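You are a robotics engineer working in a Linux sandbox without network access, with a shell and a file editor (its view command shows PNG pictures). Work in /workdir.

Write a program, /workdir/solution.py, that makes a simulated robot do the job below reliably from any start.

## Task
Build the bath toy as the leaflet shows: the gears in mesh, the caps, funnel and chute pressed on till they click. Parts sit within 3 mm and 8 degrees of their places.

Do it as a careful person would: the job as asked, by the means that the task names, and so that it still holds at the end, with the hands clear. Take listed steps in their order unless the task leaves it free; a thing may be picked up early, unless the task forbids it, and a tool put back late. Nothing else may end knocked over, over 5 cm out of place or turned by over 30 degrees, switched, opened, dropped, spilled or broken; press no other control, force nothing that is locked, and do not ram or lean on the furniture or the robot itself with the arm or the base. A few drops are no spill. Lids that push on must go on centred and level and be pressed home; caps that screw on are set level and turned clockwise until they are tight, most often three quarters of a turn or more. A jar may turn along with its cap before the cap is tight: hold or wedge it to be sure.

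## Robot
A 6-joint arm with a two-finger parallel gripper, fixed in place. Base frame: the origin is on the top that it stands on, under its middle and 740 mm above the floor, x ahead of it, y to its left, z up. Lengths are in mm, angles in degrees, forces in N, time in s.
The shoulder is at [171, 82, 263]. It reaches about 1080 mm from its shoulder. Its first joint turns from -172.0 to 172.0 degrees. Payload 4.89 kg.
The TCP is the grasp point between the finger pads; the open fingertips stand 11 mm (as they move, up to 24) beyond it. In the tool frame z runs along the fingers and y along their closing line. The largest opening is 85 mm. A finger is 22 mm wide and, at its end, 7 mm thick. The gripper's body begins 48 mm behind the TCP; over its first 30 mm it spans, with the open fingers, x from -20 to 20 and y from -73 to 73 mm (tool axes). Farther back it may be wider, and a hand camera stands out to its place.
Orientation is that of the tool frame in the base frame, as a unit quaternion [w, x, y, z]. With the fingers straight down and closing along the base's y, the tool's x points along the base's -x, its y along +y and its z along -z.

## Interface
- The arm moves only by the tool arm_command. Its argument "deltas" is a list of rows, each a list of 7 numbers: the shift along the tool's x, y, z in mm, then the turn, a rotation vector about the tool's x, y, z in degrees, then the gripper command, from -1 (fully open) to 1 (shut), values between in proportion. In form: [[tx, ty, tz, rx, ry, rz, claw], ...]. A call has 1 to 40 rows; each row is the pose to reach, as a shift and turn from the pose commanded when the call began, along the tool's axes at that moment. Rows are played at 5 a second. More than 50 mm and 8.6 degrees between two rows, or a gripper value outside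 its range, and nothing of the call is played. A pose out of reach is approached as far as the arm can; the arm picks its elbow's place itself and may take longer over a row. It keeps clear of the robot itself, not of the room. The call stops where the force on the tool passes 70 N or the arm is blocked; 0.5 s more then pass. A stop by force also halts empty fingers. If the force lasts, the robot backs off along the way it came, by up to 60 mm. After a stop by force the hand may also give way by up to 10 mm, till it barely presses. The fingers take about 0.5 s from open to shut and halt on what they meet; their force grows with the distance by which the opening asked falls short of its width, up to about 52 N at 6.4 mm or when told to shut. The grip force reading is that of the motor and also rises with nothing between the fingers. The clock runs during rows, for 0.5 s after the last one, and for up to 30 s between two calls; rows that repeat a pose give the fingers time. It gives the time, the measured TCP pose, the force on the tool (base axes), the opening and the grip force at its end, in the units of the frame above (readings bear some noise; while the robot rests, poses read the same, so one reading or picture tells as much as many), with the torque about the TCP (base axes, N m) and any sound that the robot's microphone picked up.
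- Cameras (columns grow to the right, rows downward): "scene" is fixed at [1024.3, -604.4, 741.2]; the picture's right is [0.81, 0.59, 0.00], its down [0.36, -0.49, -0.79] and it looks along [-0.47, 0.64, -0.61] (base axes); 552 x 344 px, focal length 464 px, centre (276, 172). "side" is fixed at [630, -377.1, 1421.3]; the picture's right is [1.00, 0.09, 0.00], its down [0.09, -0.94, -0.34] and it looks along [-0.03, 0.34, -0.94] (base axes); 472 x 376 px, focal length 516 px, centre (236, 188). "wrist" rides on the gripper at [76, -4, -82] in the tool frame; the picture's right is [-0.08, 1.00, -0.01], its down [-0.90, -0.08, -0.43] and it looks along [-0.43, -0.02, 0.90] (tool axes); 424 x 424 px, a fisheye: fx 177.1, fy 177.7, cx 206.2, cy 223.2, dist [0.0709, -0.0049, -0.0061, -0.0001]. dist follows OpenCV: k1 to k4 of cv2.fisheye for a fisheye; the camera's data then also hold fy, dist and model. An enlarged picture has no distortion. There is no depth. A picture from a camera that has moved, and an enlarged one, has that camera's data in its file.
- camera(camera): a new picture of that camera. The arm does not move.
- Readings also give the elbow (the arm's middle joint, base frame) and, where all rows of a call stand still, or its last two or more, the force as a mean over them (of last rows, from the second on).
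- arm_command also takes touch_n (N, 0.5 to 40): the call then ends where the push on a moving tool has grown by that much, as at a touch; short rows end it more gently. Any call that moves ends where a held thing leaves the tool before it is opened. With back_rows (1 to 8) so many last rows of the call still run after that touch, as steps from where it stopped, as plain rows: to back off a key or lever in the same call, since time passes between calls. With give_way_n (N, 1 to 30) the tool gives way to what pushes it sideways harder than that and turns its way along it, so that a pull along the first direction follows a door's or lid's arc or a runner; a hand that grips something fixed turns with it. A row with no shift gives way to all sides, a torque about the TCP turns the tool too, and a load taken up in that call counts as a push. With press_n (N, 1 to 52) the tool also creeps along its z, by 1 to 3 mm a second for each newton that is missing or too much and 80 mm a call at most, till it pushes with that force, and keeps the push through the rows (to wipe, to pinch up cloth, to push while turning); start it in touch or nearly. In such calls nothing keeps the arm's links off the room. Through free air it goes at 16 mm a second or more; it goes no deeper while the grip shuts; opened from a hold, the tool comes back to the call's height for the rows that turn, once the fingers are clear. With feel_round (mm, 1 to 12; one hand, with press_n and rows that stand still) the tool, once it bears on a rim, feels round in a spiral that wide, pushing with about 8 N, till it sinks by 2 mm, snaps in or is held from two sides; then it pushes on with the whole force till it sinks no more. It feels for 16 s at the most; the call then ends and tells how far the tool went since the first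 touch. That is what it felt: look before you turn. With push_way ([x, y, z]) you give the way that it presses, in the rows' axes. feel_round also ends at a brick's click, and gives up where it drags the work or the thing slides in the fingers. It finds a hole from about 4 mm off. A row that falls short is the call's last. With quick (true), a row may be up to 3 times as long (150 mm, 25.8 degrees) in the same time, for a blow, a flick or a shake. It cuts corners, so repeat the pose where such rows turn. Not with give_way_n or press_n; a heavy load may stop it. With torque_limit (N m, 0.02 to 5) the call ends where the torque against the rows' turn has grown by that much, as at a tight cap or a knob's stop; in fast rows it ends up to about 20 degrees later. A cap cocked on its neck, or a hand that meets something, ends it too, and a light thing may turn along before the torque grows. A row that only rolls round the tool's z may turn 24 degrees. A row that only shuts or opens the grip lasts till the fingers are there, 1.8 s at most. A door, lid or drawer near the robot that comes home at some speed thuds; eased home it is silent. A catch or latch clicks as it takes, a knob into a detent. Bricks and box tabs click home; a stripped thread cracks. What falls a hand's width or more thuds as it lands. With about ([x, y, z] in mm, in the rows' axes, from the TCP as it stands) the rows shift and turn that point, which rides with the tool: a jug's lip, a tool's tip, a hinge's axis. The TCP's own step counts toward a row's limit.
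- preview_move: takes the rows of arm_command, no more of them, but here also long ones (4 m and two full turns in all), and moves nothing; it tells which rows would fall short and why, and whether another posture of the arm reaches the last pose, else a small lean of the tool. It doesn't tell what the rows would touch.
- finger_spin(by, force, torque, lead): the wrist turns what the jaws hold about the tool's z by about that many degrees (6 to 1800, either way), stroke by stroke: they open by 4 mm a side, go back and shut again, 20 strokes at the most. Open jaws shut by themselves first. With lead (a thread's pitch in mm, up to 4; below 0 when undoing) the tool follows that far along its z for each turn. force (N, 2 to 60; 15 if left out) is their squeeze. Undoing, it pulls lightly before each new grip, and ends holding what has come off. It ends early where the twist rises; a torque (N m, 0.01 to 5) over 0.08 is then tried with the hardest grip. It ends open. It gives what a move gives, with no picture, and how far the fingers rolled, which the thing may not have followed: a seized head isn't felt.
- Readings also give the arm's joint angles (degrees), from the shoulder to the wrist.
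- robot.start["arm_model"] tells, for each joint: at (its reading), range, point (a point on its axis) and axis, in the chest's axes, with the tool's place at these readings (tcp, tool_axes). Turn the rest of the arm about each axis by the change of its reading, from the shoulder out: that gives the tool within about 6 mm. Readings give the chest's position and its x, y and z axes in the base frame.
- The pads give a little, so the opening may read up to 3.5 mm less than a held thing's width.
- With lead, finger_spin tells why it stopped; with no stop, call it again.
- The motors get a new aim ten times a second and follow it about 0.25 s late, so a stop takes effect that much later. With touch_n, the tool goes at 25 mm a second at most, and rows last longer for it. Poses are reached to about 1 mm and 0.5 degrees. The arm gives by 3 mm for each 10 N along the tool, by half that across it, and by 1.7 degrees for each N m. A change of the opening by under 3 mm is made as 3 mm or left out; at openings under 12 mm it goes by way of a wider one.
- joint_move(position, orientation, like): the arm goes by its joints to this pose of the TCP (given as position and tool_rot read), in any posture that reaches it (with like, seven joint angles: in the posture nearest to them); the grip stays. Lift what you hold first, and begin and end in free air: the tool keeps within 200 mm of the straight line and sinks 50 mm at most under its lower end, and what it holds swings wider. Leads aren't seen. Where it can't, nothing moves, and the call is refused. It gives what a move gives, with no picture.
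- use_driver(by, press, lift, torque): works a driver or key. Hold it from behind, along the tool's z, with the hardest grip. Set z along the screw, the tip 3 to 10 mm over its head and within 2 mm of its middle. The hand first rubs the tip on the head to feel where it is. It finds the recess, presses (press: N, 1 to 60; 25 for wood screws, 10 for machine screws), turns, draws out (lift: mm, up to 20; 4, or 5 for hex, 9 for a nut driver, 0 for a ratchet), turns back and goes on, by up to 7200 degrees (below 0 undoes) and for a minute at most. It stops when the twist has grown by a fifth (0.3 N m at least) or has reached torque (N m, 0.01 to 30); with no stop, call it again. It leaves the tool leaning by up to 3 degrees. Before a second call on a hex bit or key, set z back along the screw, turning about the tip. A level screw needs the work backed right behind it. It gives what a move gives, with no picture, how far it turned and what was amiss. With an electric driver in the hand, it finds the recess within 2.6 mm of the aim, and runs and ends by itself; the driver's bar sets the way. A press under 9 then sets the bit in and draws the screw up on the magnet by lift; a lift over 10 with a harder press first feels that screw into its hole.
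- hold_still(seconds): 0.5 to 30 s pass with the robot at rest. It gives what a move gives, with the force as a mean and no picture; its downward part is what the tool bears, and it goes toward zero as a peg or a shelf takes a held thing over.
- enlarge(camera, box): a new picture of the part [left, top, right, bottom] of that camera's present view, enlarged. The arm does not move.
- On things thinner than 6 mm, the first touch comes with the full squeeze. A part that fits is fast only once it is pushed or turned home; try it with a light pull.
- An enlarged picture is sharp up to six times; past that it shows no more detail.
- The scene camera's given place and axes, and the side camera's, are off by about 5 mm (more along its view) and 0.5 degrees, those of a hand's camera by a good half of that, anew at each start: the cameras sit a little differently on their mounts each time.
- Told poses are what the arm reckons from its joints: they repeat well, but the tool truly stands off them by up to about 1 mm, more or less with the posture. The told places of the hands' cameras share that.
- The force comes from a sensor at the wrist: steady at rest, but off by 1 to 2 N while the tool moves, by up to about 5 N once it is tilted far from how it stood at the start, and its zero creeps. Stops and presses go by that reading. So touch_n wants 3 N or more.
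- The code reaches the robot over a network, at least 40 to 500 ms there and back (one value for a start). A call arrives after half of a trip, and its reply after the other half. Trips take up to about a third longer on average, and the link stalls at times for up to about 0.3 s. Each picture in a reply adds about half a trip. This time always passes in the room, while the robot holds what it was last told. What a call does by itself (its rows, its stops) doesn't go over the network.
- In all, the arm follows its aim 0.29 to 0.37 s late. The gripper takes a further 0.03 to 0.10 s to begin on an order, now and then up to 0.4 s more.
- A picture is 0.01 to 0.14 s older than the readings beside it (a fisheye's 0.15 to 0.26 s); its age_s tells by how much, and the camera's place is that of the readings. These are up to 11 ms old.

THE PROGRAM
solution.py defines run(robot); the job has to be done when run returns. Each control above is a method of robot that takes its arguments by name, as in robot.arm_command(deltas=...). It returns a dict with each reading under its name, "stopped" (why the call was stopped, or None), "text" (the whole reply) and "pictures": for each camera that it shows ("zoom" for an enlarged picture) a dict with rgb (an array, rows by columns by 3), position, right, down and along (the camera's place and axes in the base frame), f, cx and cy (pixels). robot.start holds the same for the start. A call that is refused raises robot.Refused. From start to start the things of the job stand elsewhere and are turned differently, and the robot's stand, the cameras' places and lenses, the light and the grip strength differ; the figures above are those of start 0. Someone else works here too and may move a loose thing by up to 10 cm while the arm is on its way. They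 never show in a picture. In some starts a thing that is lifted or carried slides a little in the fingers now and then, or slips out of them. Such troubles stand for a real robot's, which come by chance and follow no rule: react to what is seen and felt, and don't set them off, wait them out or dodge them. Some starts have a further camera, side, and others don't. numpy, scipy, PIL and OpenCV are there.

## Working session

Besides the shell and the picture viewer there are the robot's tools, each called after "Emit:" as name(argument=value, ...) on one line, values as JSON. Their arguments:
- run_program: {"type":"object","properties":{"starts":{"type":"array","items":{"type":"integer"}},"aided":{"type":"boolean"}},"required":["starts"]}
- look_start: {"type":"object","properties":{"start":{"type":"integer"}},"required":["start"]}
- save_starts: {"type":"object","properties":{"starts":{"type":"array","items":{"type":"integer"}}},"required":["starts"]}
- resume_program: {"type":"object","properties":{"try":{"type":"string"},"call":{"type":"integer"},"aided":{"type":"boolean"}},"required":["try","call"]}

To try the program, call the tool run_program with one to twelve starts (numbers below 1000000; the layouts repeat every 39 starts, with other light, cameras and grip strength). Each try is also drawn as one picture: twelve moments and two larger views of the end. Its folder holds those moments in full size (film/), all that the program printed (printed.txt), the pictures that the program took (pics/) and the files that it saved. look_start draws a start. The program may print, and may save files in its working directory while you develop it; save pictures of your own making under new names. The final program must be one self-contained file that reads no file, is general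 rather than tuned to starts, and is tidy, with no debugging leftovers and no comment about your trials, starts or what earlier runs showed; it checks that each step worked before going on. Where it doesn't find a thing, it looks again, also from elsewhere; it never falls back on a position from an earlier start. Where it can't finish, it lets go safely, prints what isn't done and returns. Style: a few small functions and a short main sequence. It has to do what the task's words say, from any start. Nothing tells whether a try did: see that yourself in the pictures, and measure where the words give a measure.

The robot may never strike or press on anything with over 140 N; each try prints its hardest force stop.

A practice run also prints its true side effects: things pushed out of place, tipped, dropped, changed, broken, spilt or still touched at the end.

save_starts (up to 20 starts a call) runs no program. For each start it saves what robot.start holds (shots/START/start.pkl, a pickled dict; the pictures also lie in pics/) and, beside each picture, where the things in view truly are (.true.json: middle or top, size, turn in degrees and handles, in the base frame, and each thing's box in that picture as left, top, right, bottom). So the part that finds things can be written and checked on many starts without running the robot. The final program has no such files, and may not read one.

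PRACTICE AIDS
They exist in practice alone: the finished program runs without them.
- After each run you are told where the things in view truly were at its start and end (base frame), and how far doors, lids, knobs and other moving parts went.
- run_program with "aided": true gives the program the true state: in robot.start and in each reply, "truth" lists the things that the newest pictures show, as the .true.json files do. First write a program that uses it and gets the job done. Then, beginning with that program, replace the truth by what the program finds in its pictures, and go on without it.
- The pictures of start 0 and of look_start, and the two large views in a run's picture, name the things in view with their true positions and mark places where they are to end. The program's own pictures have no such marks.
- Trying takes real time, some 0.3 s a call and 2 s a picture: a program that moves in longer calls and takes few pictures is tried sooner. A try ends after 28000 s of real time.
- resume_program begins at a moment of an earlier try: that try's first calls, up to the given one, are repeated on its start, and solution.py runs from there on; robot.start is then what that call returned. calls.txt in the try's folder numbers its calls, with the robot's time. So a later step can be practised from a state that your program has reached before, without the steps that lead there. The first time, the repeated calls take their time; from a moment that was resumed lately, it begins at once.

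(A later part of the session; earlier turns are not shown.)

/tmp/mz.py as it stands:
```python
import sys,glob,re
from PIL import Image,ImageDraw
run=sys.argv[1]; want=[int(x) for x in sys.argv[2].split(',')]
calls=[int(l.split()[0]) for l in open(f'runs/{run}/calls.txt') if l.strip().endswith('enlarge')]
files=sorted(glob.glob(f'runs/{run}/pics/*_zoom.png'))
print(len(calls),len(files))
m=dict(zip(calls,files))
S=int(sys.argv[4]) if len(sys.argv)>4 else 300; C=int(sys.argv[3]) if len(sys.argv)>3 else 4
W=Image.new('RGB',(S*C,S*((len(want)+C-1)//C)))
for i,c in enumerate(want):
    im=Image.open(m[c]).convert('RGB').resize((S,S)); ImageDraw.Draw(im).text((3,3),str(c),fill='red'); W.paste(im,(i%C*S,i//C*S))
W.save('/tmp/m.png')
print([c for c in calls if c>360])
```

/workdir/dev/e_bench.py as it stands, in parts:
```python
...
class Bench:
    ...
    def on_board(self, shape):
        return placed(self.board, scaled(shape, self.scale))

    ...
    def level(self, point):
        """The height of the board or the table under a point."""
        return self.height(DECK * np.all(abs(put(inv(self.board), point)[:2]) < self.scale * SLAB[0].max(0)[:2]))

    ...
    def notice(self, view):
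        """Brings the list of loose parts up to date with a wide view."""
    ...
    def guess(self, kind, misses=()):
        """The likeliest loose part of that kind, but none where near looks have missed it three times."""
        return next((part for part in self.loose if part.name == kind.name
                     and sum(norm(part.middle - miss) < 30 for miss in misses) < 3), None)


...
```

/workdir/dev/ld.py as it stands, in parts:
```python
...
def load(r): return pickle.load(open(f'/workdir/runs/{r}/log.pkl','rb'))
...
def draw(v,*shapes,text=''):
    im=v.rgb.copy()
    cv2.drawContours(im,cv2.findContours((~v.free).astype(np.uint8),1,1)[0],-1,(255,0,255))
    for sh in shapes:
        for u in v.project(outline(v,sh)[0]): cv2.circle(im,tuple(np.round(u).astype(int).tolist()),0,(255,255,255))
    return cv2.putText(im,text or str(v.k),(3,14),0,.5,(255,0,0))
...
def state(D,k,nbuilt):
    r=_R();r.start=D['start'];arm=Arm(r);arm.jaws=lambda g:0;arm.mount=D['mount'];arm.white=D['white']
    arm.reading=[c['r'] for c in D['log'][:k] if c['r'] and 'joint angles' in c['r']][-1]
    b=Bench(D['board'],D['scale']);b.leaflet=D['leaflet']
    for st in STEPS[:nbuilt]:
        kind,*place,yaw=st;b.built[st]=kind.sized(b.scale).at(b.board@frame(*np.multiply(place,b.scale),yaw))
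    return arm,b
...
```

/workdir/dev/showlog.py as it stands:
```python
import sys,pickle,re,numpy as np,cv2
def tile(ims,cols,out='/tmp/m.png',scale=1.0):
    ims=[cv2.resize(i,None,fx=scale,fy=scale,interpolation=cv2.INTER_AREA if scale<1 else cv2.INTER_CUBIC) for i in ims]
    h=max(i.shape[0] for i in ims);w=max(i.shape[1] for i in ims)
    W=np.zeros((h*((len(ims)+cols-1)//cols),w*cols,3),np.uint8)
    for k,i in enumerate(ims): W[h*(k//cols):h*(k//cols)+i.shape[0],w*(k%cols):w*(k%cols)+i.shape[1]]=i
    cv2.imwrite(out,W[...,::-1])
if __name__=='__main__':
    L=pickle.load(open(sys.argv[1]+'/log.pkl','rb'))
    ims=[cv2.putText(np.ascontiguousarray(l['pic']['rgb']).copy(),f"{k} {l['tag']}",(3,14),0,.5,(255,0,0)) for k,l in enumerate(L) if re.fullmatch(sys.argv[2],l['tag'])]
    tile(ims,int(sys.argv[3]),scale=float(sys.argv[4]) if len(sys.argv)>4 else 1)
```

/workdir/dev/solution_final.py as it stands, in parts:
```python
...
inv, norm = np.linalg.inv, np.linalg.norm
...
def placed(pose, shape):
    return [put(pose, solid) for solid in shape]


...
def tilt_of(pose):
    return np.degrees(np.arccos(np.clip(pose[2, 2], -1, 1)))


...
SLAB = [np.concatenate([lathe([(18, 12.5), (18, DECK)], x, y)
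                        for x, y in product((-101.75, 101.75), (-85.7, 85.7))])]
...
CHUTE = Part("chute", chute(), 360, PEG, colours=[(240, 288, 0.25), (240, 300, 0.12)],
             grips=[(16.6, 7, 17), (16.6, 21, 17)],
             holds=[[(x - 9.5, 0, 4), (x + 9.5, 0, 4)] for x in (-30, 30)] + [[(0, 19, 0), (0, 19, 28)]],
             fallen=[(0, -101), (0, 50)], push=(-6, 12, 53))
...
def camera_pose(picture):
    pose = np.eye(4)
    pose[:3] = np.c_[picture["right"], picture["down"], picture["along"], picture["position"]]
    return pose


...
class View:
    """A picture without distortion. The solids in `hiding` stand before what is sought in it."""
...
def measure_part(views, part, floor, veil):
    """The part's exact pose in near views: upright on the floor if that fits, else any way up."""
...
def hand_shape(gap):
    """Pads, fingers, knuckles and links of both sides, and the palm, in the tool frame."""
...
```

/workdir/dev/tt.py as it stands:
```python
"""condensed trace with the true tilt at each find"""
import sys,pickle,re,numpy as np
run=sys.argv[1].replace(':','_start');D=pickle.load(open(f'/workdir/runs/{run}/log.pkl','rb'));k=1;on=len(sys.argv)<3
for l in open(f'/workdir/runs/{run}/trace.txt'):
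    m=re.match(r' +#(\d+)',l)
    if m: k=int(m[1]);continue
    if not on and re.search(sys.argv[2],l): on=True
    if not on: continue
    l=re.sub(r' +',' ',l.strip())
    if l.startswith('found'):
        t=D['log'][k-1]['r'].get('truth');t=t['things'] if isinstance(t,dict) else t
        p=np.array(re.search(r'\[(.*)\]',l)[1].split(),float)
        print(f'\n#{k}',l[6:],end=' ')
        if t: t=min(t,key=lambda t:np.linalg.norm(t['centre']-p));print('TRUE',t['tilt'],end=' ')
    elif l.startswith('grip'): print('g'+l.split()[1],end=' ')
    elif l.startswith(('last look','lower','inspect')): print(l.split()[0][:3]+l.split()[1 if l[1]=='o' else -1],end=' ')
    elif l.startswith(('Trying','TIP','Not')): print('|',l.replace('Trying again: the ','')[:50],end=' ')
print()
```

View /tmp/m.png

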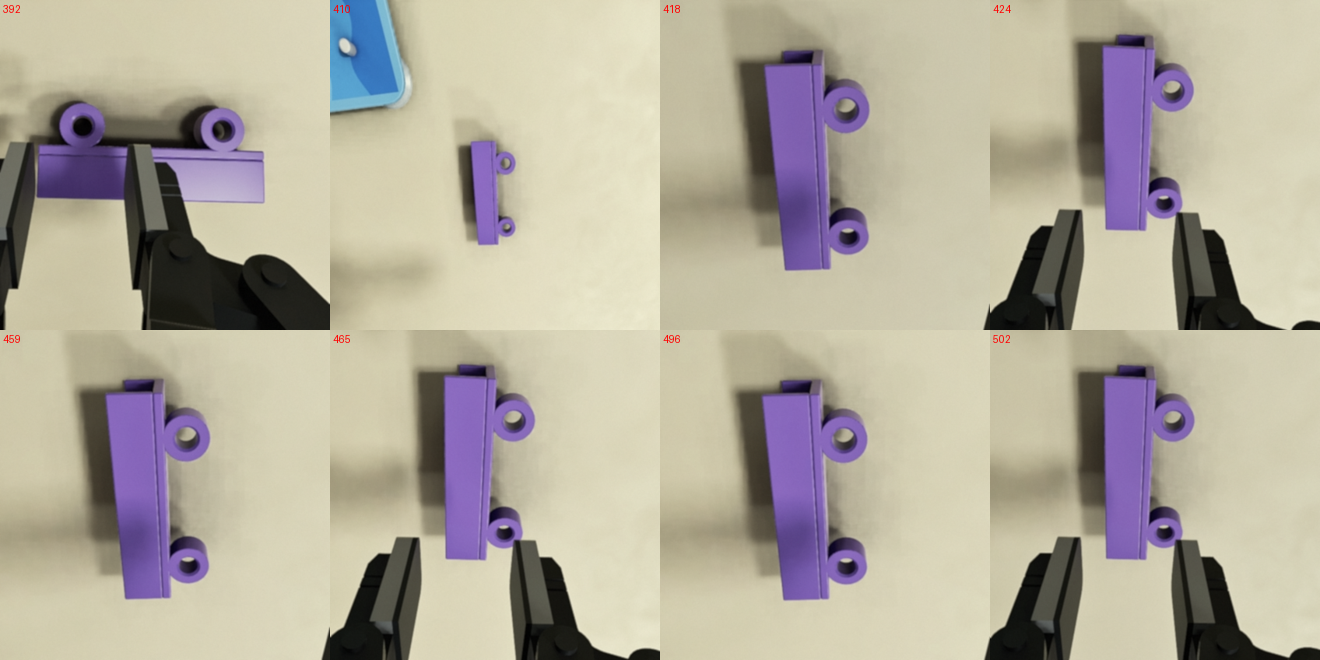

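```bash
cd /workdir && cat dev/a_shapes.py dev/b_vision.py; cat dev/mkr.py
```

```text
"""Builds the bath toy: large gear, small gear, paddle wheel, three caps, chute, funnel.

Things are found by fitting the outlines of their shapes to pictures. A shape is a list of
convex solids, each given by its corners; a pose is a 4 x 4 matrix. Units: mm, degrees, N.
"""
from contextlib import suppress
from dataclasses import dataclass, replace
from itertools import chain, islice, product

import cv2
import numpy as np
from scipy.ndimage import gaussian_filter1d
from scipy.optimize import least_squares, minimize
from scipy.spatial import ConvexHull
from scipy.spatial.transform import Rotation


class Trouble(Exception):
    """A step did not work."""


# ---------------------------------------------------------------- geometry

inv, norm = np.linalg.inv, np.linalg.norm
DOWN = np.diag([-1.0, 1, -1, 1])  # the tool with its fingers straight down


def frame(x=0, y=0, z=0, yaw=0, pitch=0, roll=0):
    pose = np.eye(4)
    pose[:3, :3] = Rotation.from_euler("ZYX", [yaw, pitch, roll], degrees=True).as_matrix()
    pose[:3, 3] = x, y, z
    return pose


def put(pose, points):
    return np.asarray(points, float) @ pose[:3, :3].T + pose[:3, 3]


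def placed(pose, shape):
    return [put(pose, solid) for solid in shape]


def scaled(shape, scale):
    return [solid * scale for solid in shape]


def wrap(angle, period=360):
    return (angle + period / 2) % period - period / 2


def bearing(vector):
    return np.degrees(np.arctan2(vector[1], vector[0]))


def turn_of(pose):
    return Rotation.from_matrix(pose[:3, :3]).as_rotvec(degrees=True)


def tilt_of(pose):
    return np.degrees(np.arccos(np.clip(pose[2, 2], -1, 1)))


def share(pose, part):
    """That part of the pose's shift and turn."""
    result = frame(*pose[:3, 3] * part)
    result[:3, :3] = Rotation.from_rotvec(turn_of(pose) * part, degrees=True).as_matrix()
    return result


def prism(corners, low, high):
    return np.array([[x, y, z] for z in (low, high) for x, y in corners], float)


def box(xs, ys, zs):
    return np.array(list(product(xs, ys, zs)), float)


def lathe(profile, x=0, y=0, sides=32):
    """A round solid from (radius, height) pairs."""
    angles = np.arange(sides) * 2 * np.pi / sides
    return np.array([[x + r * np.cos(a), y + r * np.sin(a), z] for r, z in profile for a in angles])


def as_balls(points, radius=0):
    return np.c_[points, np.full(len(points), radius)]


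class Obstacles:
    """Convex solids, for asking how far balls (x, y, z, radius) stay from them."""

    def __init__(self, solids):
        faces = [np.unique(ConvexHull(s).equations.round(4), axis=0) for s in solids]
        self.firsts = np.cumsum([0] + [len(f) for f in faces[:-1]])
        self.faces = np.concatenate(faces).astype(np.float32)

    def gaps(self, balls):
        """How far each ball stays from each solid."""
        beyond = np.c_[balls[:, :3], np.ones(len(balls))].astype(np.float32) @ self.faces.T
        return np.maximum.reduceat(beyond, self.firsts, axis=1) - balls[:, 3:]

    def clearance(self, balls):
        return self.gaps(balls).min()


# ---------------------------------------------------------------- the toy at its nominal size

DECK, AXLE, PEG = 18, 44.5, 11.7  # heights: the board's top; axles and pegs above it
WHEEL_AXLE, MIDDLE_AXLE, SMALL_AXLE = (-47.1, 5.1), (3.2, -11.3), (41.2, 31.0)
AXLES = [MIDDLE_AXLE, SMALL_AXLE, WHEEL_AXLE]
PEGS = [(-103.2, 67.15), (-35.2, 67.15), (-83.3, -68.0), (-25.0, -82.5)]
SLAB = [np.concatenate([lathe([(18, 12.5), (18, DECK)], x, y)
                        for x, y in product((-101.75, 101.75), (-85.7, 85.7))])]
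POSTS = [lathe([(4, DECK), (4, DECK + height - 1.2), (2.8, DECK + height)], *place)
         for places, height in ((AXLES, AXLE), (PEGS, PEG)) for place in places]
FEET = [lathe([(24, 0), (18, 8)], x, y, sides=12) for x, y in product((-100, 100), (-84, 84))]

LEAFLET_FACE = frame(roll=62)  # from the middle of its foot
LEAFLET = [np.r_[put(LEAFLET_FACE, box((-212, 212), (0, 300), (0,))), box((-212, 212), (195,), (0,))]]
LEAFLET_DRAWINGS = [(-190, -108, 192, 245), (-98, 92, 175, 230), (118, 205, 175, 228),
                    (-186, -116, 102, 148), (-85, -15, 102, 148), (22, 98, 88, 118),
                    (-142, -58, 20, 75), (57, 138, 14, 77)]  # left, right, bottom, top

HUB = lathe([(10.9, 0), (10.9, 33), (9.9, 34)])


def gear(teeth):
    r = 2 * teeth
    flank = [(r - 5.5, 2.8), (r, 2.35), (r + 3.2, 0.8)]
    tooth = prism([(x, side * y) for x, y in flank for side in (-1, 1)], 0, 7.7)
    return [HUB, lathe([(r - 4.5, 0), (r - 4.5, 7.7)])] + [
        put(frame(yaw=360 * k / teeth), tooth) for k in range(teeth)]


def paddle_wheel():
    paddle = box((0, 37.3), (-1.1, 1.1), (12.5, 22.2))
    return [HUB, lathe([(20, 0), (20, 9)]), lathe([(37.8, 9.3), (37.8, 12.5)], sides=48)] + [
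        put(frame(yaw=45 * k), paddle) for k in range(8)]


def eyes(apart):
    return [lathe([(9.5, 0), (9.5, 12)], x) for x in (-apart / 2, apart / 2)]


def chute():
    plates = (11, (0, 28)), (30, (0, 3)), (25.1, (26, 28))
    return eyes(60) + [box((-47.8, 47.8), (8.1, y), heights) for y, heights in plates]


def funnel():
    return eyes(68) + [prism([(-29.7, 27.8), (29.7, 27.8), (10.9, -16.2), (-10.9, -16.2)], 0, 30),
                       box((-30, 30), (-2.5, 2.5), (0, 11.5))]


@dataclass(eq=False)
class Part:
    name: str
    shape: list
    symmetry: float  # the turn after which it looks the same
    bore: float  # how far its post goes into it
    colours: list  # lowest and highest hue and least saturation, for several lights; the usual first
    grips: list  # from above: y of the grip's middle, height of the fingertips, width; the best first
    holds: list  # from any side: two opposite points
    fallen: tuple = ()  # its pitch and roll when it lies on its side, then those to which it is turned from there
    teeth: bool = False
    push: tuple = ()  # where fingertips press it home: y, height, their opening
    pose: np.ndarray = None
    score: float = 0  # how well it matched the picture

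    def sized(self, scale):
        lengths = {name: np.multiply(getattr(self, name), scale) for name in ("bore", "grips", "holds", "push")}
        return replace(self, shape=scaled(self.shape, scale), **lengths)

    def at(self, pose):
        return replace(self, pose=pose)

    def moved(self, motion):
        return self.at(motion @ self.pose)

    @property
    def solids(self):
        return placed(self.pose, self.shape)

    @property
    def corners(self):
        return put(self.pose, np.concatenate(self.shape))

    @property
    def middle(self):
        corners = np.concatenate(self.shape)
        return put(self.pose, (corners.min(0) + corners.max(0)) / 2)

    @property
    def radius(self):
        return norm(self.corners - self.middle, axis=1).max()


def stood(part, point):
    """The part, shifted so that it rests on that point with its middle above it."""
    return part.moved(frame(*np.subtract(point, [*part.middle[:2], part.corners[:, 2].min()])))


def across(radius, height):
    return [(0, -radius, height), (0, radius, height)]


WHITES = [0.58, 0.72]  # the most saturation of a white part, as a share of the table's
HUB_GRIPS, HUB_HOLD = [(0, 13, 21.8), (0, 21, 21.8)], across(10.9, 26)
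LARGE_GEAR = Part("large gear", gear(16), 22.5, AXLE, teeth=True,
                  colours=[(30, 68, 0.5), (39, 68, 0.5), (30, 68, 0.38)],
                  grips=HUB_GRIPS, holds=[HUB_HOLD, across(34.8, 4)], fallen=[(133, 0)])
SMALL_GEAR = Part("small gear", gear(12), 30, AXLE, teeth=True,
                  colours=[(95, 153, 0.42), (95, 150, 0.22)],
                  grips=HUB_GRIPS, holds=[HUB_HOLD, across(26.8, 4)], fallen=[(123, 0)])
WHEEL = Part("paddle wheel", paddle_wheel(), 45, AXLE, teeth=True,
             colours=[(-17, 19, 0.5), (-25, 9, 0.5), (-25, 16, 0.25)],
             grips=[(0, 24.5, 21.8)], holds=[across(22.8, 4)])
CAP = Part("cap", [lathe([(12.1, 0), (12.1, 12.4), (10.7, 13.9), (7, 15.3), (1, 16)])], 7.5, 9.5,
           colours=WHITES, grips=[(0, 3.5, 24)], holds=[across(12, 7.5)], fallen=[(85, 0)], push=(0, 16, 0))
CHUTE = Part("chute", chute(), 360, PEG, colours=[(240, 288, 0.25), (240, 300, 0.12)],
             grips=[(16.6, 7, 17), (16.6, 21, 17)],
             holds=[[(x - 9.5, 0, 4), (x + 9.5, 0, 4)] for x in (-30, 30)] + [[(0, 19, 0), (0, 19, 28)]],
             fallen=[(0, -101), (0, 50)], push=(-6, 12, 53))
FUNNEL = Part("funnel", funnel(), 360, PEG,
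              colours=[(6, 50, 0.5), (10, 40, 0.5), (10, 31, 0.5), (10, 40, 0.32), (10, 31, 0.18)],
              grips=[(5.8, 9, 44), (5.8, 18, 44), (5.8, 21, 44)],
              holds=[[(0, -16.2, 8), (0, 27.8, 8)], [(0, 8, 0), (0, 8, 30)]],
              fallen=[(0, -90), (62, -90), (-62, -90)], push=(0, 30, 0))

# The parts in the leaflet's order, each with its seat on the board: x, y, z and turn.
STEPS = [(LARGE_GEAR, *MIDDLE_AXLE, DECK, 0), (SMALL_GEAR, *SMALL_AXLE, DECK, 0), (WHEEL, *WHEEL_AXLE, DECK, 0),
         *[(CAP, *axle, DECK + 35, 0) for axle in AXLES],
         (CHUTE, -54.15, -75.25, DECK, -14), (FUNNEL, -69.2, 67.15, DECK, 0)]

# ---------------------------------------------------------------- pictures

def camera_pose(picture):
    pose = np.eye(4)
    pose[:3] = np.c_[picture["right"], picture["down"], picture["along"], picture["position"]]
    return pose


def balanced(rgb, white):
    """The picture without its colour cast. An overexposed channel counts as the pixel's brightest."""
    even, overexposed = rgb / white, np.clip((rgb - 246) / 6, 0, 1)
    return even + overexposed * (even.max(2, keepdims=True) - even)


class View:
    """A picture without distortion. The solids in `hiding` stand before what is sought in it."""

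    def __init__(self, picture, mount=np.eye(4), white=(1, 1, 1), hiding=()):
        self.pose = camera_pose(picture) @ mount
        self.f, self.centre = picture["f"], np.array([picture["cx"], picture["cy"]]) - 0.5
        rgb = cv2.GaussianBlur(balanced(np.float32(picture["rgb"]), np.float32(white)), (0, 0), 0.8)
        self.hue, self.saturation, self.value = cv2.split(cv2.cvtColor(rgb / 255, cv2.COLOR_RGB2HSV))
        light = (rgb + 8).sum(2, keepdims=True)
        self.colour = np.dstack([(rgb + 8) / light, np.log(light)])  # red, green, blue shares; light
        self.free = ~self.cover(hiding)
        self.unknown = self.free.copy()  # the pixels that no known part accounts for

    def project(self, points, mount=np.eye(4)):
        local = put(inv(self.pose @ mount), points)
        return local[..., :2] / np.maximum(local[..., 2:], 5) * self.f + self.centre

    def rays(self, pixels):
        return np.c_[(np.asarray(pixels) - self.centre) / self.f, np.ones(len(pixels))] @ self.pose[:3, :3].T

    def onto(self, pixels, height):
        """Where the pixels' rays meet the level plane at that height."""
        rays = self.rays(pixels)
        return self.pose[:3, 3] + rays * (height - self.pose[2, 3]) / np.minimum(rays[:, 2:], -1e-3)

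    def slide(self, part, pixel):
        """The part, slid on its level till its middle shows at the pixel."""
        return part.moved(frame(*self.onto([pixel], part.middle[2])[0] - part.middle))

    def size(self, part):
        return part.radius * self.f / max(put(inv(self.pose), part.middle)[2], 5)

    def before_lens(self, solid):
        """The solid without what lies behind the lens."""
        depth = put(inv(self.pose), solid)[:, 2] - 5
        cuts = [solid[i] + (solid[k] - solid[i]) * depth[i] / (depth[i] - depth[k])
                for i, k in product(np.flatnonzero(depth > 0), np.flatnonzero(depth <= 0))]
        return np.r_[solid[depth > 0], np.reshape(cuts, (-1, 3))]

    def cover(self, shape):
        mask = np.zeros(self.hue.shape, np.uint8)
        for solid in filter(len, map(self.before_lens, shape)):
            cv2.fillConvexPoly(mask, cv2.convexHull(self.project(solid).round().astype(np.int32)), 1)
        return mask > 0


def sample(image, pixels):
    """The image's values at rows of pixels; zero outside it."""
    return cv2.remap(np.asarray(image, np.float32), pixels.astype(np.float32), None, cv2.INTER_LINEAR)


def contours(mask):
    mask = cv2.morphologyEx(mask.astype(np.uint8), cv2.MORPH_OPEN, np.ones((3, 3)))
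    return [c[:, 0] for c in cv2.findContours(mask, cv2.RETR_EXTERNAL, cv2.CHAIN_APPROX_NONE)[0] if len(c) > 20]


def outline(view, shape):
    """Points on the shape's silhouette, and its outward normals in the picture."""
    points, normals, hulls = [], [], []
    for solid in shape:
        pixels = view.project(solid)
        ring = cv2.convexHull(pixels.astype(np.float32), returnPoints=False)[:, 0]
        ring = np.r_[ring, ring[0]]
        sides = np.diff(pixels[ring], axis=0)
        lengths = norm(sides, axis=1) + 1e-9
        outward = np.c_[sides[:, 1], -sides[:, 0]] / lengths[:, None]
        hulls.append((outward, (outward * pixels[ring[:-1]]).sum(1)))
        run = np.r_[0, np.cumsum(lengths)]
        stops = np.arange(2, run[-1], max(4, run[-1] / 400))
        points.append(np.stack([np.interp(stops, run, c) for c in solid[ring].T], 1))
        normals.append(outward[np.searchsorted(run, stops) - 1])
    points, normals = np.concatenate(points), np.concatenate(normals)
    outside = view.project(points) + 2 * normals
    bare = np.all([(outside @ n.T - offsets).max(1) > 0 for n, offsets in hulls], axis=0)
    return points[bare], normals[bare]


def edges(view, shape, reach):
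    """Seeks the edge of the shape's colour within `reach` pixels of its outline.

    Gives the outline's visible points, their normals, the edge's pixels and its strengths.
    """
    points, normals = outline(view, shape)
    steps = np.arange(-reach - 2, reach + 2.1, 0.5)
    lines = view.project(points)[:, None] + steps[:, None] * normals[:, None]
    seen = sample(view.free, lines).min(1) > 0.99 if len(lines) else np.zeros(0, bool)
    if not seen.any():
        return points[:0], normals[:0], normals[:0], np.zeros(0)
    points, normals, lines = points[seen], normals[seen], lines[seen]
    colours = sample(view.colour, lines)
    unlike = norm(colours[..., :3] - np.median(colours[:, :len(steps) // 2 - 3, :3], axis=(0, 1)), axis=2)
    rise = gaussian_filter1d(unlike, 1.5, order=1) + 0.03 * abs(gaussian_filter1d(colours[..., 3], 1.5, order=1))
    rows, peak = np.arange(len(rise)), rise[:, 3:-3].argmax(1) + 3
    before, top, after = (rise[rows, peak + k] for k in (-1, 0, 1))
    fine = np.clip((before - after) / (before - 2 * top + after - 1e-9), -2, 2) / 4
    return points, normals, lines[rows, peak] + fine[:, None] * normals, top


def refine(shapes, pose, views, slack, reaches):
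    """Fits the shapes' outlines to the views. Gives their pose, their scale and the camera's shift.

    `slack` tells how far each may be off: the pose (as for frame), the scale, the camera's pose.
    """
    slack = np.r_[slack, np.zeros(13 - len(slack))]

    def unpack(x):
        x = x * slack
        return pose @ frame(*x[:6]), 1 + x[6], frame(*x[7:])

    def as_seen(x, view):
        at, scale, mount = x
        return view.pose @ inv(view.pose @ mount) @ at @ np.diag([scale, scale, scale, 1])

    def misses(x):
        state = unpack(x)
        return np.concatenate([x] + [((view.project(put(as_seen(state, view), points)) - pixels) * normals).sum(1)
                                     for view, points, normals, pixels in found])

    x = np.zeros(13)
    for reach in reaches:
        found = []
        for view, shape in product(views, shapes):
            at = as_seen(unpack(x), view)
            points, normals, pixels, strength = edges(view, placed(at, shape), reach)
            if len(points):
                clear = strength > 0.3 * np.percentile(strength, 70)
                found.append((view, put(inv(at), points[clear]), normals[clear], pixels[clear]))
        x = least_squares(misses, x, loss="cauchy", f_scale=reach / 4, max_nfev=12).x
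    return unpack(x)


def agreement(view, shape):
    """The share of the shape's visible outline that has an edge on it."""
    points, _, pixels, strength = edges(view, shape, 8)
    return np.sum((norm(view.project(points) - pixels, axis=1) < 2) & (strength > 0.001)) / max(len(points), 25)


def spot_board(view):
    """The rough pose and scale of the board, from its blue patch; None if the view has none."""
    blue = (abs(view.hue - 188) < 50) & (view.saturation > 0.2) & (view.value > 0.2)
    for contour in sorted(contours(blue & view.free), key=len, reverse=True):
        rim = view.onto(contour, DECK - 5)[:, :2].astype(np.float32)
        middle, sides, yaw = cv2.minAreaRect(rim)
        if abs(max(sides) - 245) < 45 and abs(min(sides) - 212) < 40 and cv2.contourArea(rim) > 0.75 * np.prod(sides):
            poses = [frame(*middle, -5, yaw + turn) for turn in (0, 90, 180, 270)]
            size = sum(sides) / 455
            waves = box(range(-80, 81, 10), (-85,), (DECK,)) * size
            pose = min(poses, key=lambda p: sample(view.colour, view.project(put(p, waves))[None])[0, :, 0].mean())
            pose, scale, _ = refine([scaled(SLAB, size)], pose, [view], [20, 20, 0, 10, 0, 0, 0.1], (10, 7, 5, 3))
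            return pose, size * scale
    return None


def spot_leaflet(views, board):
    """The leaflet's solid behind the board, from the pattern of its blue drawings, and how well it fits."""
    grid = box(range(-200, 201, 12), range(6, 290, 12), (0,))
    drawn = np.any([(grid[:, 0] > left) & (grid[:, 0] < right) & (grid[:, 1] > bottom) & (grid[:, 1] < top)
                    for left, right, bottom, top in LEAFLET_DRAWINGS], axis=0)
    blues = [cv2.GaussianBlur(-view.colour[..., 0], (0, 0), 1.5) for view in views]

    def stand(x):
        return board @ frame(100 * x[0], 100 * x[1], 0, 20 * x[2]) @ np.diag([1 + 0.1 * np.tanh(x[3])] * 3 + [1])

    def misfit(x):
        total = 0
        for view, blue in zip(views, blues):
            pixels = view.project(put(stand(x) @ LEAFLET_FACE, grid))[None]
            values = sample(blue, pixels)[0]
            seen = values < -0.05
            if drawn[seen].sum() > 40 and not drawn[seen].all():
                values = np.clip(values[seen] - np.median(values[seen]), -0.01, 0.05)
                total -= seen.mean() * np.nan_to_num(np.corrcoef(values, drawn[seen])[0, 1])
        return total

    guesses = product(np.arange(-2.5, 2.6, 0.25), np.arange(0.6, 3.7, 0.25), np.arange(-1.2, 1.3, 0.4), [0])
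    guess = min(guesses, key=misfit)
    best = minimize(misfit, guess, method="Nelder-Mead",
                    options={"initial_simplex": guess + 0.25 * np.eye(5, 4), "xatol": 0.01})
    return placed(stand(best.x), LEAFLET), -best.fun



def colour_cast(views, whites):
    """The camera's gains for red, green and blue, from points that are white."""
    samples = []
    for view in views:
        pixels = view.project(whites)[None]
        samples += list(sample(view.colour, pixels)[sample(view.free & (view.value < 0.96), pixels) > 0.99])
    return 3 * np.median(samples or [[1 / 3] * 3], axis=0)[:3]


def coloured(view, colour, leeway=(0, 0, 0)):
    """The pixels of that colour."""
    if colour in WHITES:
        table = np.median(np.append(view.saturation[view.free & (abs(view.saturation - 0.21) < 0.15)], 0.2))
        mask = (view.saturation < colour * table) & (view.value > 0.22)
    else:
        low, high, saturation = np.add(colour, leeway)
        mask = ((view.hue - low) % 360 < high - low) & (view.saturation > saturation) & (view.value > 0.07)
    return cv2.morphologyEx(np.uint8(mask & view.unknown), cv2.MORPH_CLOSE, np.ones((3, 3)))


def off_colour(view, rim, colour):
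    """A penalty that grows as the hue within the rim departs from the middle of that colour."""
    if colour in WHITES:
        return 0
    hues = view.hue[cv2.fillPoly(np.zeros_like(view.hue), [rim], 1) > 0]
    return np.clip(0.03 * (abs(np.median(wrap(hues - np.mean(colour[:2])))) - 11), 0, 0.25)


def stands_out(view, rim):
    """Whether the patch within the rim differs from its surroundings by more than a sheen on the table does."""
    inside = cv2.fillPoly(np.zeros(view.hue.shape, np.uint8), [rim], 1)
    ring = cv2.dilate(inside, np.ones((9, 9))) > cv2.dilate(inside, np.ones((3, 3)))
    steps = (view.colour[ring & view.free] - np.median(view.colour[inside > 0], axis=0)) * [1, 1, 1, 0.1]
    return len(steps) > 0 and np.median(norm(steps, axis=1)) > 0.018


class Patch:
    """A part's pixels in a view, for trying silhouettes on. The part may go on where `veiled` is set."""

    def __init__(self, view, rims, radius, veiled):
        self.view, self.shrink = view, min(1, 40 / radius)
        votes = cv2.fillPoly(np.where(veiled, np.float32(-0.1), np.float32(-1)), rims, 1)
        votes = cv2.resize(votes, None, fx=self.shrink, fy=self.shrink, interpolation=cv2.INTER_AREA)
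        self.votes, self.area = np.pad(votes, 80, constant_values=-0.3), max(votes[votes > 0].sum(), 1)

    def match(self, part):
        """How well the part's silhouette fits (1 at best) if shifted a little, and its middle's pixel then."""
        middle, stencil = self.view.project(part.middle), np.zeros((97, 97), np.float32)
        for solid in part.solids:
            corners = (self.view.project(solid) - middle) * self.shrink + 48
            cv2.fillConvexPoly(stencil, cv2.convexHull(np.int32(16 * corners)), 1, shift=4)
        x, y = np.clip(np.int32(middle * self.shrink), 0, np.array(self.votes.shape[::-1]) - 161)
        _, best, _, place = cv2.minMaxLoc(cv2.matchTemplate(self.votes[y:y + 161, x:x + 161], stencil, cv2.TM_CCORR))
        return best / self.area, (np.add(place, (x, y)) - 31.5) / self.shrink - 0.5


def patch_of(view, part, veil):
    """The patch that best covers the part's rough place, in any of its colours."""
    def touching(colour):
        return [rim for rim in contours(coloured(view, colour)) if (cv2.fillPoly(0 * near, [rim], 1) & near).any()]

    rough = np.uint8(view.cover(part.solids))
    near = cv2.dilate(rough, np.ones((15, 15)))
    rims = min(map(touching, part.colours), key=lambda rims: np.sum(cv2.fillPoly(0 * rough, rims, 1) != rough))
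    return Patch(view, rims, view.size(part), ~view.unknown | view.cover(veil))


def spot_parts(view, kind, level, veil):
    """Such parts in a wide view, each taken to rest on the height that `level` gives for its place."""
    veiled = ~view.unknown | view.cover(veil)
    for rim in [rim for colour in kind.colours for rim in contours(coloured(view, colour)) if stands_out(view, rim)]:
        centre, radius = cv2.minEnclosingCircle(rim)
        floor, penalty = level(view.onto([centre], DECK)[0]), off_colour(view, rim, kind.colours[0])
        for lie in [(0, 0), *kind.fallen]:
            part = view.slide(stood(kind.at(frame(0, 0, 0, 0, *lie)), (0, 0, floor)), centre)
            if (0.35 if any(lie) else 0.55) < radius / view.size(part) < 1.5:
                patch = Patch(view, [rim], view.size(part), veiled)
                yaws = np.arange(0, 360 if any(lie) else kind.symmetry, 7.5)
                trials = [view.slide(part.moved(frame(yaw=yaw)), centre) for yaw in yaws]
                score, pixel, part = max([(*patch.match(trial), trial) for trial in trials], key=lambda fit: fit[0])
                yield replace(view.slide(part, pixel), score=score - penalty - 0.25 * any(lie))
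                if score > 0.8:
                    break


def best_turns(patches, part, turns):
    """The part, turned about its middle in each of these ways and shifted onto the patches; the best first."""
    middle, fits = part.middle, []
    for turn in turns:
        trial = part.moved(frame(*middle) @ turn @ frame(*-middle))
        scores, pixels = zip(*[patch.match(trial) for patch in patches])
        weight, pull = 0.003 * np.eye(3), 0
        for patch, pixel in zip(patches, pixels):
            ray = patch.view.rays([pixel])[0]
            off_ray = np.eye(3) - np.outer(ray, ray) / (ray @ ray)
            weight, pull = weight + off_ray, pull + off_ray @ (patch.view.pose[:3, 3] - middle)
        fits.append(replace(trial.moved(frame(*np.linalg.solve(weight, pull))), score=np.mean(scores)))
    return sorted(fits, key=lambda fit: -fit.score)


def fitted(part, views, slack, anchor=None):
    """The part, fitted to far or to near edges in the views, with `slack` along and about the anchor's axes."""
    anchor, fits = frame(*part.middle) if anchor is None else anchor, []
    for reaches in ((16, 10, 6, 4, 3), (5, 4, 3)):
        fit = part.moved(refine([placed(inv(anchor), part.solids)], anchor, views, slack, reaches)[0] @ inv(anchor))
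        fits.append(replace(fit, score=np.mean([agreement(view, fit.solids) for view in views])))
    return max(fits, key=lambda fit: fit.score)


def shows_bore(view, part):
    """Whether the part's underside is in view, with the dark bore in its middle."""
    bore, rim = (np.median(sample(view.value, view.project(put(part.pose, lathe([(r, 0)])))[None])) for r in (2, 8.5))
    eye = put(inv(part.pose), view.pose[:3, 3])
    return eye[2] < -0.5 * norm(eye) and bore < 0.75 * rim


def measure_part(views, part, floor, veil):
    """The part's exact pose in near views: upright on the floor if that fits, else any way up."""
    patches = [patch_of(view, part, veil) for view in views]
    part = part.at(frame(*part.middle - part.at(frame()).middle))
    upright = best_turns(patches, part, [frame(yaw=yaw) for yaw in np.arange(0, part.symmetry, 3.75)])[0]
    fits = [fitted(stood(upright, (*upright.middle[:2], floor)), views, [5, 5, 0.5, 5])]
    print("    upright", round(upright.score, 2), upright.pose[:3, 3].round(1), round(fits[0].score, 2), fits[0].pose[:3, 3].round(1))  #D
    if fits[0].score < 0.7:
        turns = [frame(yaw=yaw, pitch=tilt) @ frame(yaw=spin - yaw) for tilt in range(0, 181, 20)
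                 for yaw in np.linspace(0, 360, int(17 * np.sin(np.radians(tilt))) + 1, endpoint=False)
                 for spin in np.arange(0, part.symmetry, 15)]
        trials = best_turns(patches, upright, turns)
        for _ in range(8):
            fits.append(fitted(trials[0], views, [5, 5, 5, 10, 10, 10]))
            trials = [trial for trial in trials if tilt_of(inv(trials[0].pose) @ trial.pose) > 25]
        print("    any", [(round(float(f.score), 2), round(tilt_of(f.pose))) for f in fits])  #D
    best = max(fits, key=lambda fit: fit.score + 0.1 * (fit is fits[0]))
    flipped = best.at(best.pose @ frame(z=0.8 * best.shape[0][:, 2].max(), roll=180))
    if part.name == CAP.name and any(shows_bore(view, flipped) for view in views):
        return fitted(flipped, views, [2, 2, 2])
    return best
"""dev build for resume_program: mkr.py run:start nbuilt"""
import sys,pickle,glob,numpy as np
D=pickle.load(open(f"/workdir/runs/{sys.argv[1].replace(':','_start')}/log.pkl",'rb'))
A=lambda k:f'np.array({np.array(D[k]).tolist()})'
extra=f'''
def find_board(arm):
    b=Bench({A('board')},{float(D['scale'])});b.leaflet=list({A('leaflet')});arm.mount={A('mount')};arm.white={A('white')}
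    for st in STEPS[:{sys.argv[2]}]:
        kind,*place,yaw=st;b.built[st]=kind.sized(b.scale).at(b.board@frame(*np.multiply(place,b.scale),yaw))
    arm.robot.extra.update(board=b.board, scale=b.scale, mount=arm.mount, leaflet=b.leaflet, white=arm.white)
    return b
def measure_board(arm,b): recover(arm,b)
NEAR_PLACES,ALL_PLACES=[],NEAR_PLACES+ALL_PLACES
'''
fs=sorted(glob.glob('/workdir/dev/[a-z]_*.py'))
open('/workdir/solution.py','w').write(''.join(open(f).read() for f in fs[:-1])+extra+open(fs[-1]).read())
```

```bash
cd /workdir && python3 /tmp/mz.py 041_start216 533,539,566,572,612,619,646,652,692,699,724,730 4 300
```

```text
129 129
[362, 366, 370, 374, 378, 382, 386, 392, 410, 414, 418, 424, 435, 439, 443, 447, 451, 455, 459, 465, 472, 476, 480, 484, 488, 492, 496, 502, 509, 513, 517, 521, 525, 529, 533, 539, 558, 562, 566, 572, 588, 592, 596, 600, 604, 608, 612, 619, 638, 642, 646, 652, 668, 672, 676, 680, 684, 688, 692, 699, 716, 720, 724, 730, 750, 754, 758, 762, 766, 770, 774, 782, 786]
```

View /tmp/m.png

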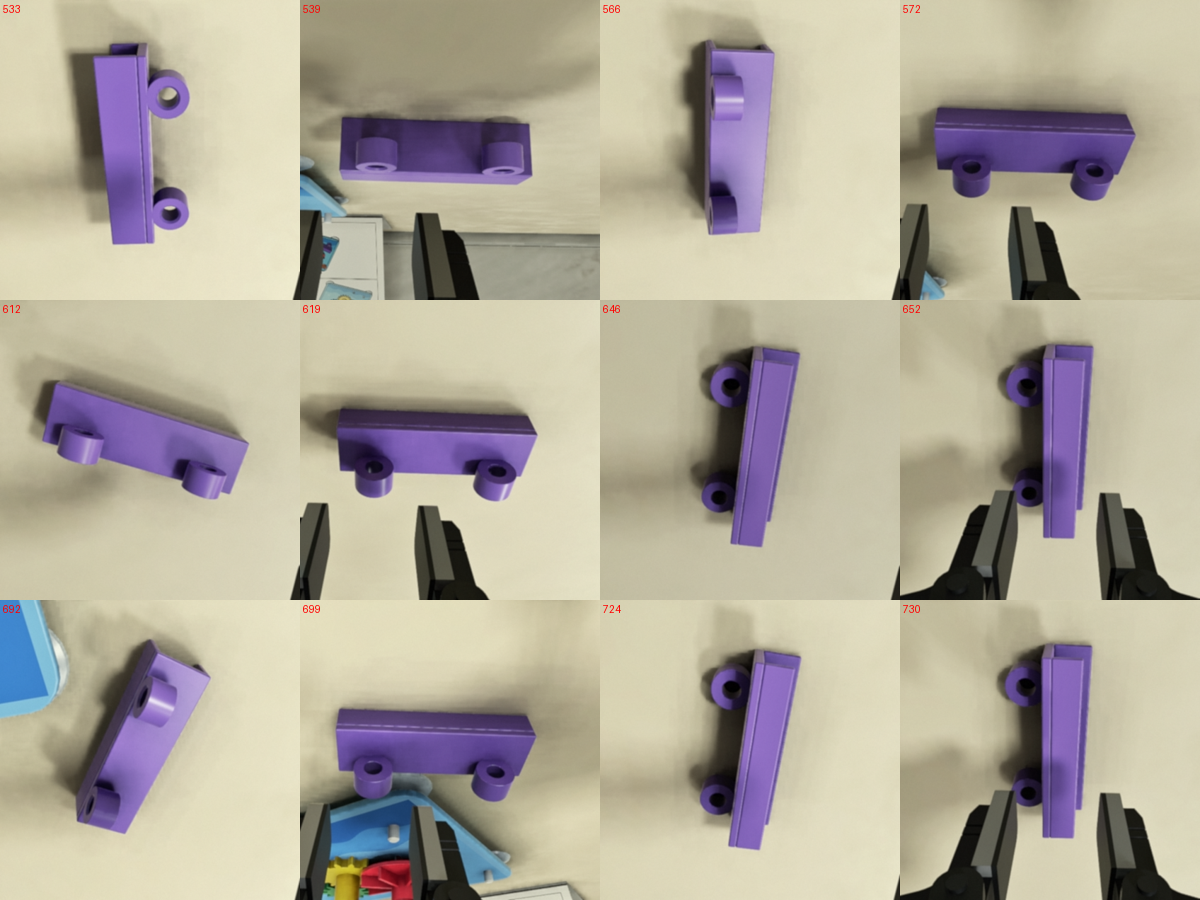

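```bash
cd /workdir && cat dev/ld.py dev/tcap.py; grep -n "Trying\|STEP\|found\|upright\|any" runs/042_start216/printed.txt | tail -30; ls runs/041_start216/pics | sed -n 1,8p; cat runs/041_start216/pics/$(ls runs/041_start216/pics | grep zoom.json | sed -n 70p)
```

```text
import sys,pickle,time,glob;sys.path.insert(0,'/workdir/dev')
from showlog import tile
exec(''.join(open(f).read() for f in sorted(glob.glob('/workdir/dev/[a-y]_*.py'))))
np.set_printoptions(suppress=True,precision=2,linewidth=200)
def load(r): return pickle.load(open(f'/workdir/runs/{r}/log.pkl','rb'))
def shots(D):
    last=D['start']
    for k,c in enumerate(D['log']):
        r=c['r']
        if not r: continue
        if 'position' in r: last=r
        if 'zoom' in r['pictures']:
            a=Arm.__new__(Arm);a.reading=last
            hand=[s+2*np.sign(s-s.mean(0)) for s in hand_shape(a.gap)]
            v=View(r['pictures']['zoom'],D.get('mount',np.eye(4)),D.get('white',(1,1,1)),placed(a.pose,hand));v.rgb=np.ascontiguousarray(r['pictures']['zoom']['rgb']);v.tag=c['tag'];v.k=k+1;v.tool=a.pose;v.stack=c['stack'];v.gap=a.gap
            yield v
def draw(v,*shapes,text=''):
    im=v.rgb.copy()
    cv2.drawContours(im,cv2.findContours((~v.free).astype(np.uint8),1,1)[0],-1,(255,0,255))
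    for sh in shapes:
        for u in v.project(outline(v,sh)[0]): cv2.circle(im,tuple(np.round(u).astype(int).tolist()),0,(255,255,255))
    return cv2.putText(im,text or str(v.k),(3,14),0,.5,(255,0,0))
SH={'paddle wheel':(WHEEL,np.eye(4)),'large gear':(LARGE_GEAR,np.eye(4)),'small gear':(SMALL_GEAR,np.eye(4)),'hub cap':(CAP,np.eye(4)),'toy funnel':(FUNNEL,frame(0,-5.8)),'water chute':(CHUTE,frame(-4.7,-12,0,-14))}
def true_part(t,sc):
    o=SH[t['name']][1].copy();o[:3,3]*=sc
    return SH[t['name']][0].sized(sc).at(frame(*t['centre'][:2],t['foot_top_z'][0],t['yaw'])@o)
OLD=['008_start0','008_start1','008_start18','008_start21','008_start24','009_start32','009_start19','009_start35','007_start28']
class _R:
    def preview_move(s,**k): return {}
def things(D,k):
    out={}
    for c in D['log'][:k]:
        t=c['r'] and c['r'].get('truth')
        if t: out=t['things'] if isinstance(t,dict) else t
    return out
def state(D,k,nbuilt):
    r=_R();r.start=D['start'];arm=Arm(r);arm.jaws=lambda g:0;arm.mount=D['mount'];arm.white=D['white']
    arm.reading=[c['r'] for c in D['log'][:k] if c['r'] and 'joint angles' in c['r']][-1]
    b=Bench(D['board'],D['scale']);b.leaflet=D['leaflet']
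    for st in STEPS[:nbuilt]:
        kind,*place,yaw=st;b.built[st]=kind.sized(b.scale).at(b.board@frame(*np.multiply(place,b.scale),yaw))
    return arm,b
def partof(D,kind,k):
    sol=dict(D['drawn'])[k]
    sh=np.concatenate(kind.sized(D['scale']).shape);A=np.linalg.lstsq(np.c_[sh,np.ones(len(sh))],np.concatenate(sol),rcond=None)[0].T
    return kind.sized(D['scale']).at(np.r_[A,[[0,0,0,1]]])
import sys
src=open('/workdir/dev/tscan.py').read().split("def one(")[0];exec(src)
run=sys.argv[1].replace(':','_start');D=load(run);NB=built_at(D,run);P=np.array(eval(sys.argv[2]),float);k0=int(sys.argv[3]);ims=[];masks=[]
print=lambda *a,**k:0
for k,c in enumerate(D['log'],1):
    if c['name']!='enlarge' or 'scan' not in c['stack'] or k<k0: continue
    arm,b=state(D,k,NB[k]);v=bview(arm,b,D,k);u=v.project(P).round().astype(int)
    if not(20<u[0]<v.rgb.shape[1]-20 and 20<u[1]<v.rgb.shape[0]-20) or not v.free[u[1],u[0]]: continue
    f=[round(float(p.score),2) for p in spot_parts(v,CAP.sized(b.scale),b.level,b.on_board(SLAB)) if norm(p.middle-P)<30]
    table = np.median(np.append(v.saturation[v.free & (abs(v.saturation - 0.21) < 0.15)], 0.2))
    builtins.print(k,v.rgb.shape,u,f,round(table,3),round(v.size(CAP.at(frame(*P))),1))
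    cr=lambda im:cv2.resize(np.pad(im,((30,30),(30,30),(0,0)))[u[1]:u[1]+60,u[0]:u[0]+60],(180,180),interpolation=0)
    m=np.dstack([coloured(v,w)*255 for w in WHITES+WHITES[:1]]).astype(np.uint8)
    s=np.dstack([np.clip(v.saturation*1000,0,255)]*3).astype(np.uint8)
    ims.append(np.vstack([cr(v.rgb),cr(s),cr(m)]))
    if len(ims)==9: break
cv2.imwrite('/tmp/m.png',np.hstack(ims)[...,::-1]);builtins.print(D['white'])
000_scene.json
000_scene.png
000_side.json
000_side.png
000_wrist.json
000_wrist.png
006_zoom.json
006_zoom.png
{"position": [532.4, -205.4, 383.9], "right": [-0.4463, 0.8944, 0.0287], "down": [0.7783, 0.3721, 0.5058], "along": [0.4417, 0.248, -0.8621], "f": 337.4, "cx": 228.0, "cy": 380.2, "age_s": 0.217}
```

```bash
cd /workdir && python3 /tmp/mz.py 041_start216 750,754,758,766,770,774,782,786 4 330
```

```text
129 129
[362, 366, 370, 374, 378, 382, 386, 392, 410, 414, 418, 424, 435, 439, 443, 447, 451, 455, 459, 465, 472, 476, 480, 484, 488, 492, 496, 502, 509, 513, 517, 521, 525, 529, 533, 539, 558, 562, 566, 572, 588, 592, 596, 600, 604, 608, 612, 619, 638, 642, 646, 652, 668, 672, 676, 680, 684, 688, 692, 699, 716, 720, 724, 730, 750, 754, 758, 762, 766, 770, 774, 782, 786]
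```

View /tmp/m.png

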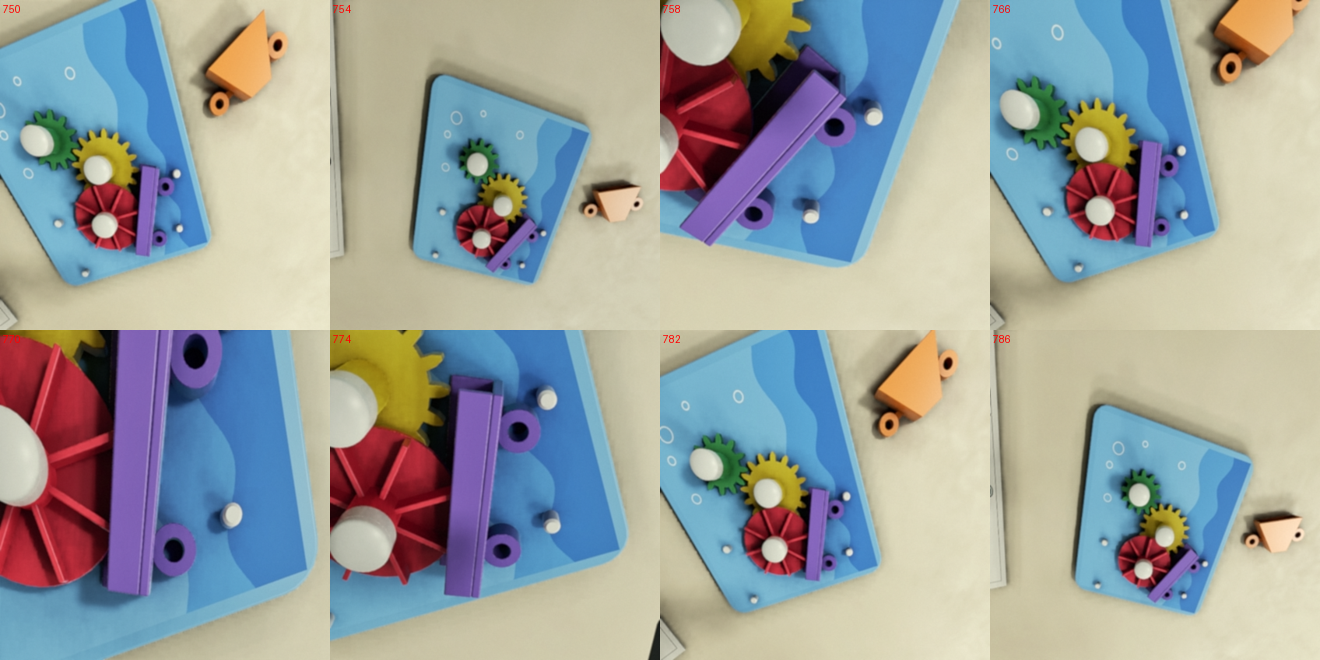

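```bash
cd /workdir && cat > dev/t216.py <<'E'
exec(open('/workdir/dev/ld.py').read())
import json
from PIL import Image
D=load('042_start216');run='041_start216'
calls=[int(l.split()[0]) for l in open(f'runs/{run}/calls.txt') if l.strip().endswith('enlarge')]
files=dict(zip(calls,sorted(glob.glob(f'runs/{run}/pics/*_zoom.png'))))
arm,b=state(D,len(D['log']),6)
def V(c):
    p=json.load(open(files[c][:-3]+'json'));p['rgb']=np.array(Image.open(files[c]).convert('RGB'))
    tool=camera_pose(p)@inv(arm.camera)
    hand=[s+2*np.sign(s-s.mean(0)) for s in hand_shape(85)]
    class A:
        def zoom(s,pt,r,hid): return View(p,arm.mount,arm.white,placed(tool,hand)+list(hid))
    v=b.zoom(A(),0,0);v.rgb=p['rgb'];return v
ims=[]
if __name__=='__main__':
  for s,a,c in [(378,382,386),(410,414,418),(451,455,459),(488,492,496),(525,529,533),(638,642,646),(716,720,724),(766,770,774)]:
    b.loose=[];b.notice(V(s));g=b.guess(CHUTE);vs=[V(a),V(c)]
    p=measure_part(vs,g,b.level(g.middle),b.on_board(SLAB));print(c,p.middle,round(tilt_of(p.pose)),p.score)
    ims+=[draw(v,p.solids,text=str(c)) for v in vs]
  pickle.dump(p.pose,open('/tmp/p216.pkl','wb'))
  cv2.imwrite('/tmp/m.png',np.vstack([np.hstack([cv2.resize(i,(330,330)) for i in ims[k:k+4]]) for k in range(0,16,4)])[...,::-1])
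E
python3 dev/t216.py; grep -c . runs/042_start216/printed.txt; ls runs/042_start216; python3 dev/tt.py 042:216 | tail -40
```

```text
    loose [('chute', 0.84, 839.0, -71.0)]
    upright 0.88 [830.  -63.8  -8.7] 0.46 [827.4 -63.   -3.9]
    any [(0.46, 0), (0.94, 139), (0.61, 16), (0.54, 58), (0.61, 29), (0.65, 8), (0.49, 142), (0.65, 163), (0.51, 142)]
386 [840.1  -71.5    1.35] 139 0.9397369604316548
    loose [('chute', 0.86, 762.0, 13.0)]
    upright 0.85 [761.2  23.2  -1.1] 0.72 [759.9  24.4  15.8]
418 [760.74  14.62  29.19] 0 0.7190609452736318
    loose [('chute', 0.86, 762.0, 13.0)]
    upright 0.86 [761.8  23.5   0.6] 0.69 [759.7  24.1  15.3]
    any [(0.69, 0), (0.67, 2), (0.78, 163), (0.65, 9), (0.59, 84), (0.91, 179), (0.78, 3), (0.65, 9), (0.44, 86)]
459 [760.71  14.24   4.61] 179 0.9127134820172795
    loose [('chute', 0.86, 762.0, 14.0)]
    upright 0.85 [761.8  23.6  -2.1] 0.71 [759.7  24.2  14.5]
496 [760.46  14.47  27.85] 0 0.7149834574028122
    loose [('chute', 0.86, 762.0, 13.0)]
    upright 0.85 [761.5  23.5   0.6] 0.69 [759.7  24.3  15.3]
    any [(0.69, 0), (0.7, 2), (0.79, 164), (0.57, 85), (0.62, 17), (0.88, 178), (0.69, 6), (0.35, 86), (0.64, 9)]
533 [760.75  14.29   5.38] 178 0.8792610555785572
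    loose [('chute', 0.93, 780.0, 28.0)]
    upright 0.9 [778.5  18.7  -7.1] 0.83 [778.7  18.2  -8.2]
646 [779.33  27.95   5.17] 0 0.8262332314484633
    loose [('chute', 0.89, 778.0, 32.0)]
    upright 0.91 [777.   22.   -7.4] 0.76 [776.8  22.2  -7.7]
724 [777.6   31.99   5.68] 0 0.7567114093959733
    loose [('chute', 0.98, 643.0, -125.0), ('funnel', 0.81, 530.0, -24.0)]
    upright 0.96 [ 644.9 -115.6    7.3] 0.71 [ 644.2 -116.     7.5]
774 [ 641.53 -125.42   20.86] 0 0.7109198768002776
1
calls.txt
film
film.png
log.pkl
pics
printed.txt
solution.py
trace.txt

#78 large gear [ 427.1 -310.8 7.6] tilt 0 score 0.86 TRUE 0 g0 las0.9 low1.1 ins0.86 
#117 small gear [ 458.8 -180.7 7.4] tilt 0 score 0.67 TRUE 0 g0 las0.84 low24.2 low20.7 low8.4 low1.4 ins0.74 
#161 paddle wheel [ 798.7 -270.1 7.9] tilt 0 score 0.96 TRUE 0 g0 las0.96 low1.3 ins0.92 
#202 cap [ 261.4 -312.2 -1.3] tilt 0 score 0.95 TRUE 0 g0 las0.95 low2.6 ins1.0 
#255 cap [ 551.1 -326.9 -1.2] tilt 0 score 0.97 TRUE 0 g0 las0.94 low1.6 ins1.0 
#297 cap [ 912.7 -255.7 -1.1] tilt 0 score 0.96 TRUE 0 g0 las0.95 low1.9 ins1.0 
#340 chute [935.1 -54.4 4.3] tilt 0 score 0.91 TRUE 0 g0 las0.95 low1.2 ins0.83 
#398 funnel [528.4 -21.9 4.7] tilt 0 score 0.79 TRUE 0 g0 las0.92 low0.4 ins0.9 
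```

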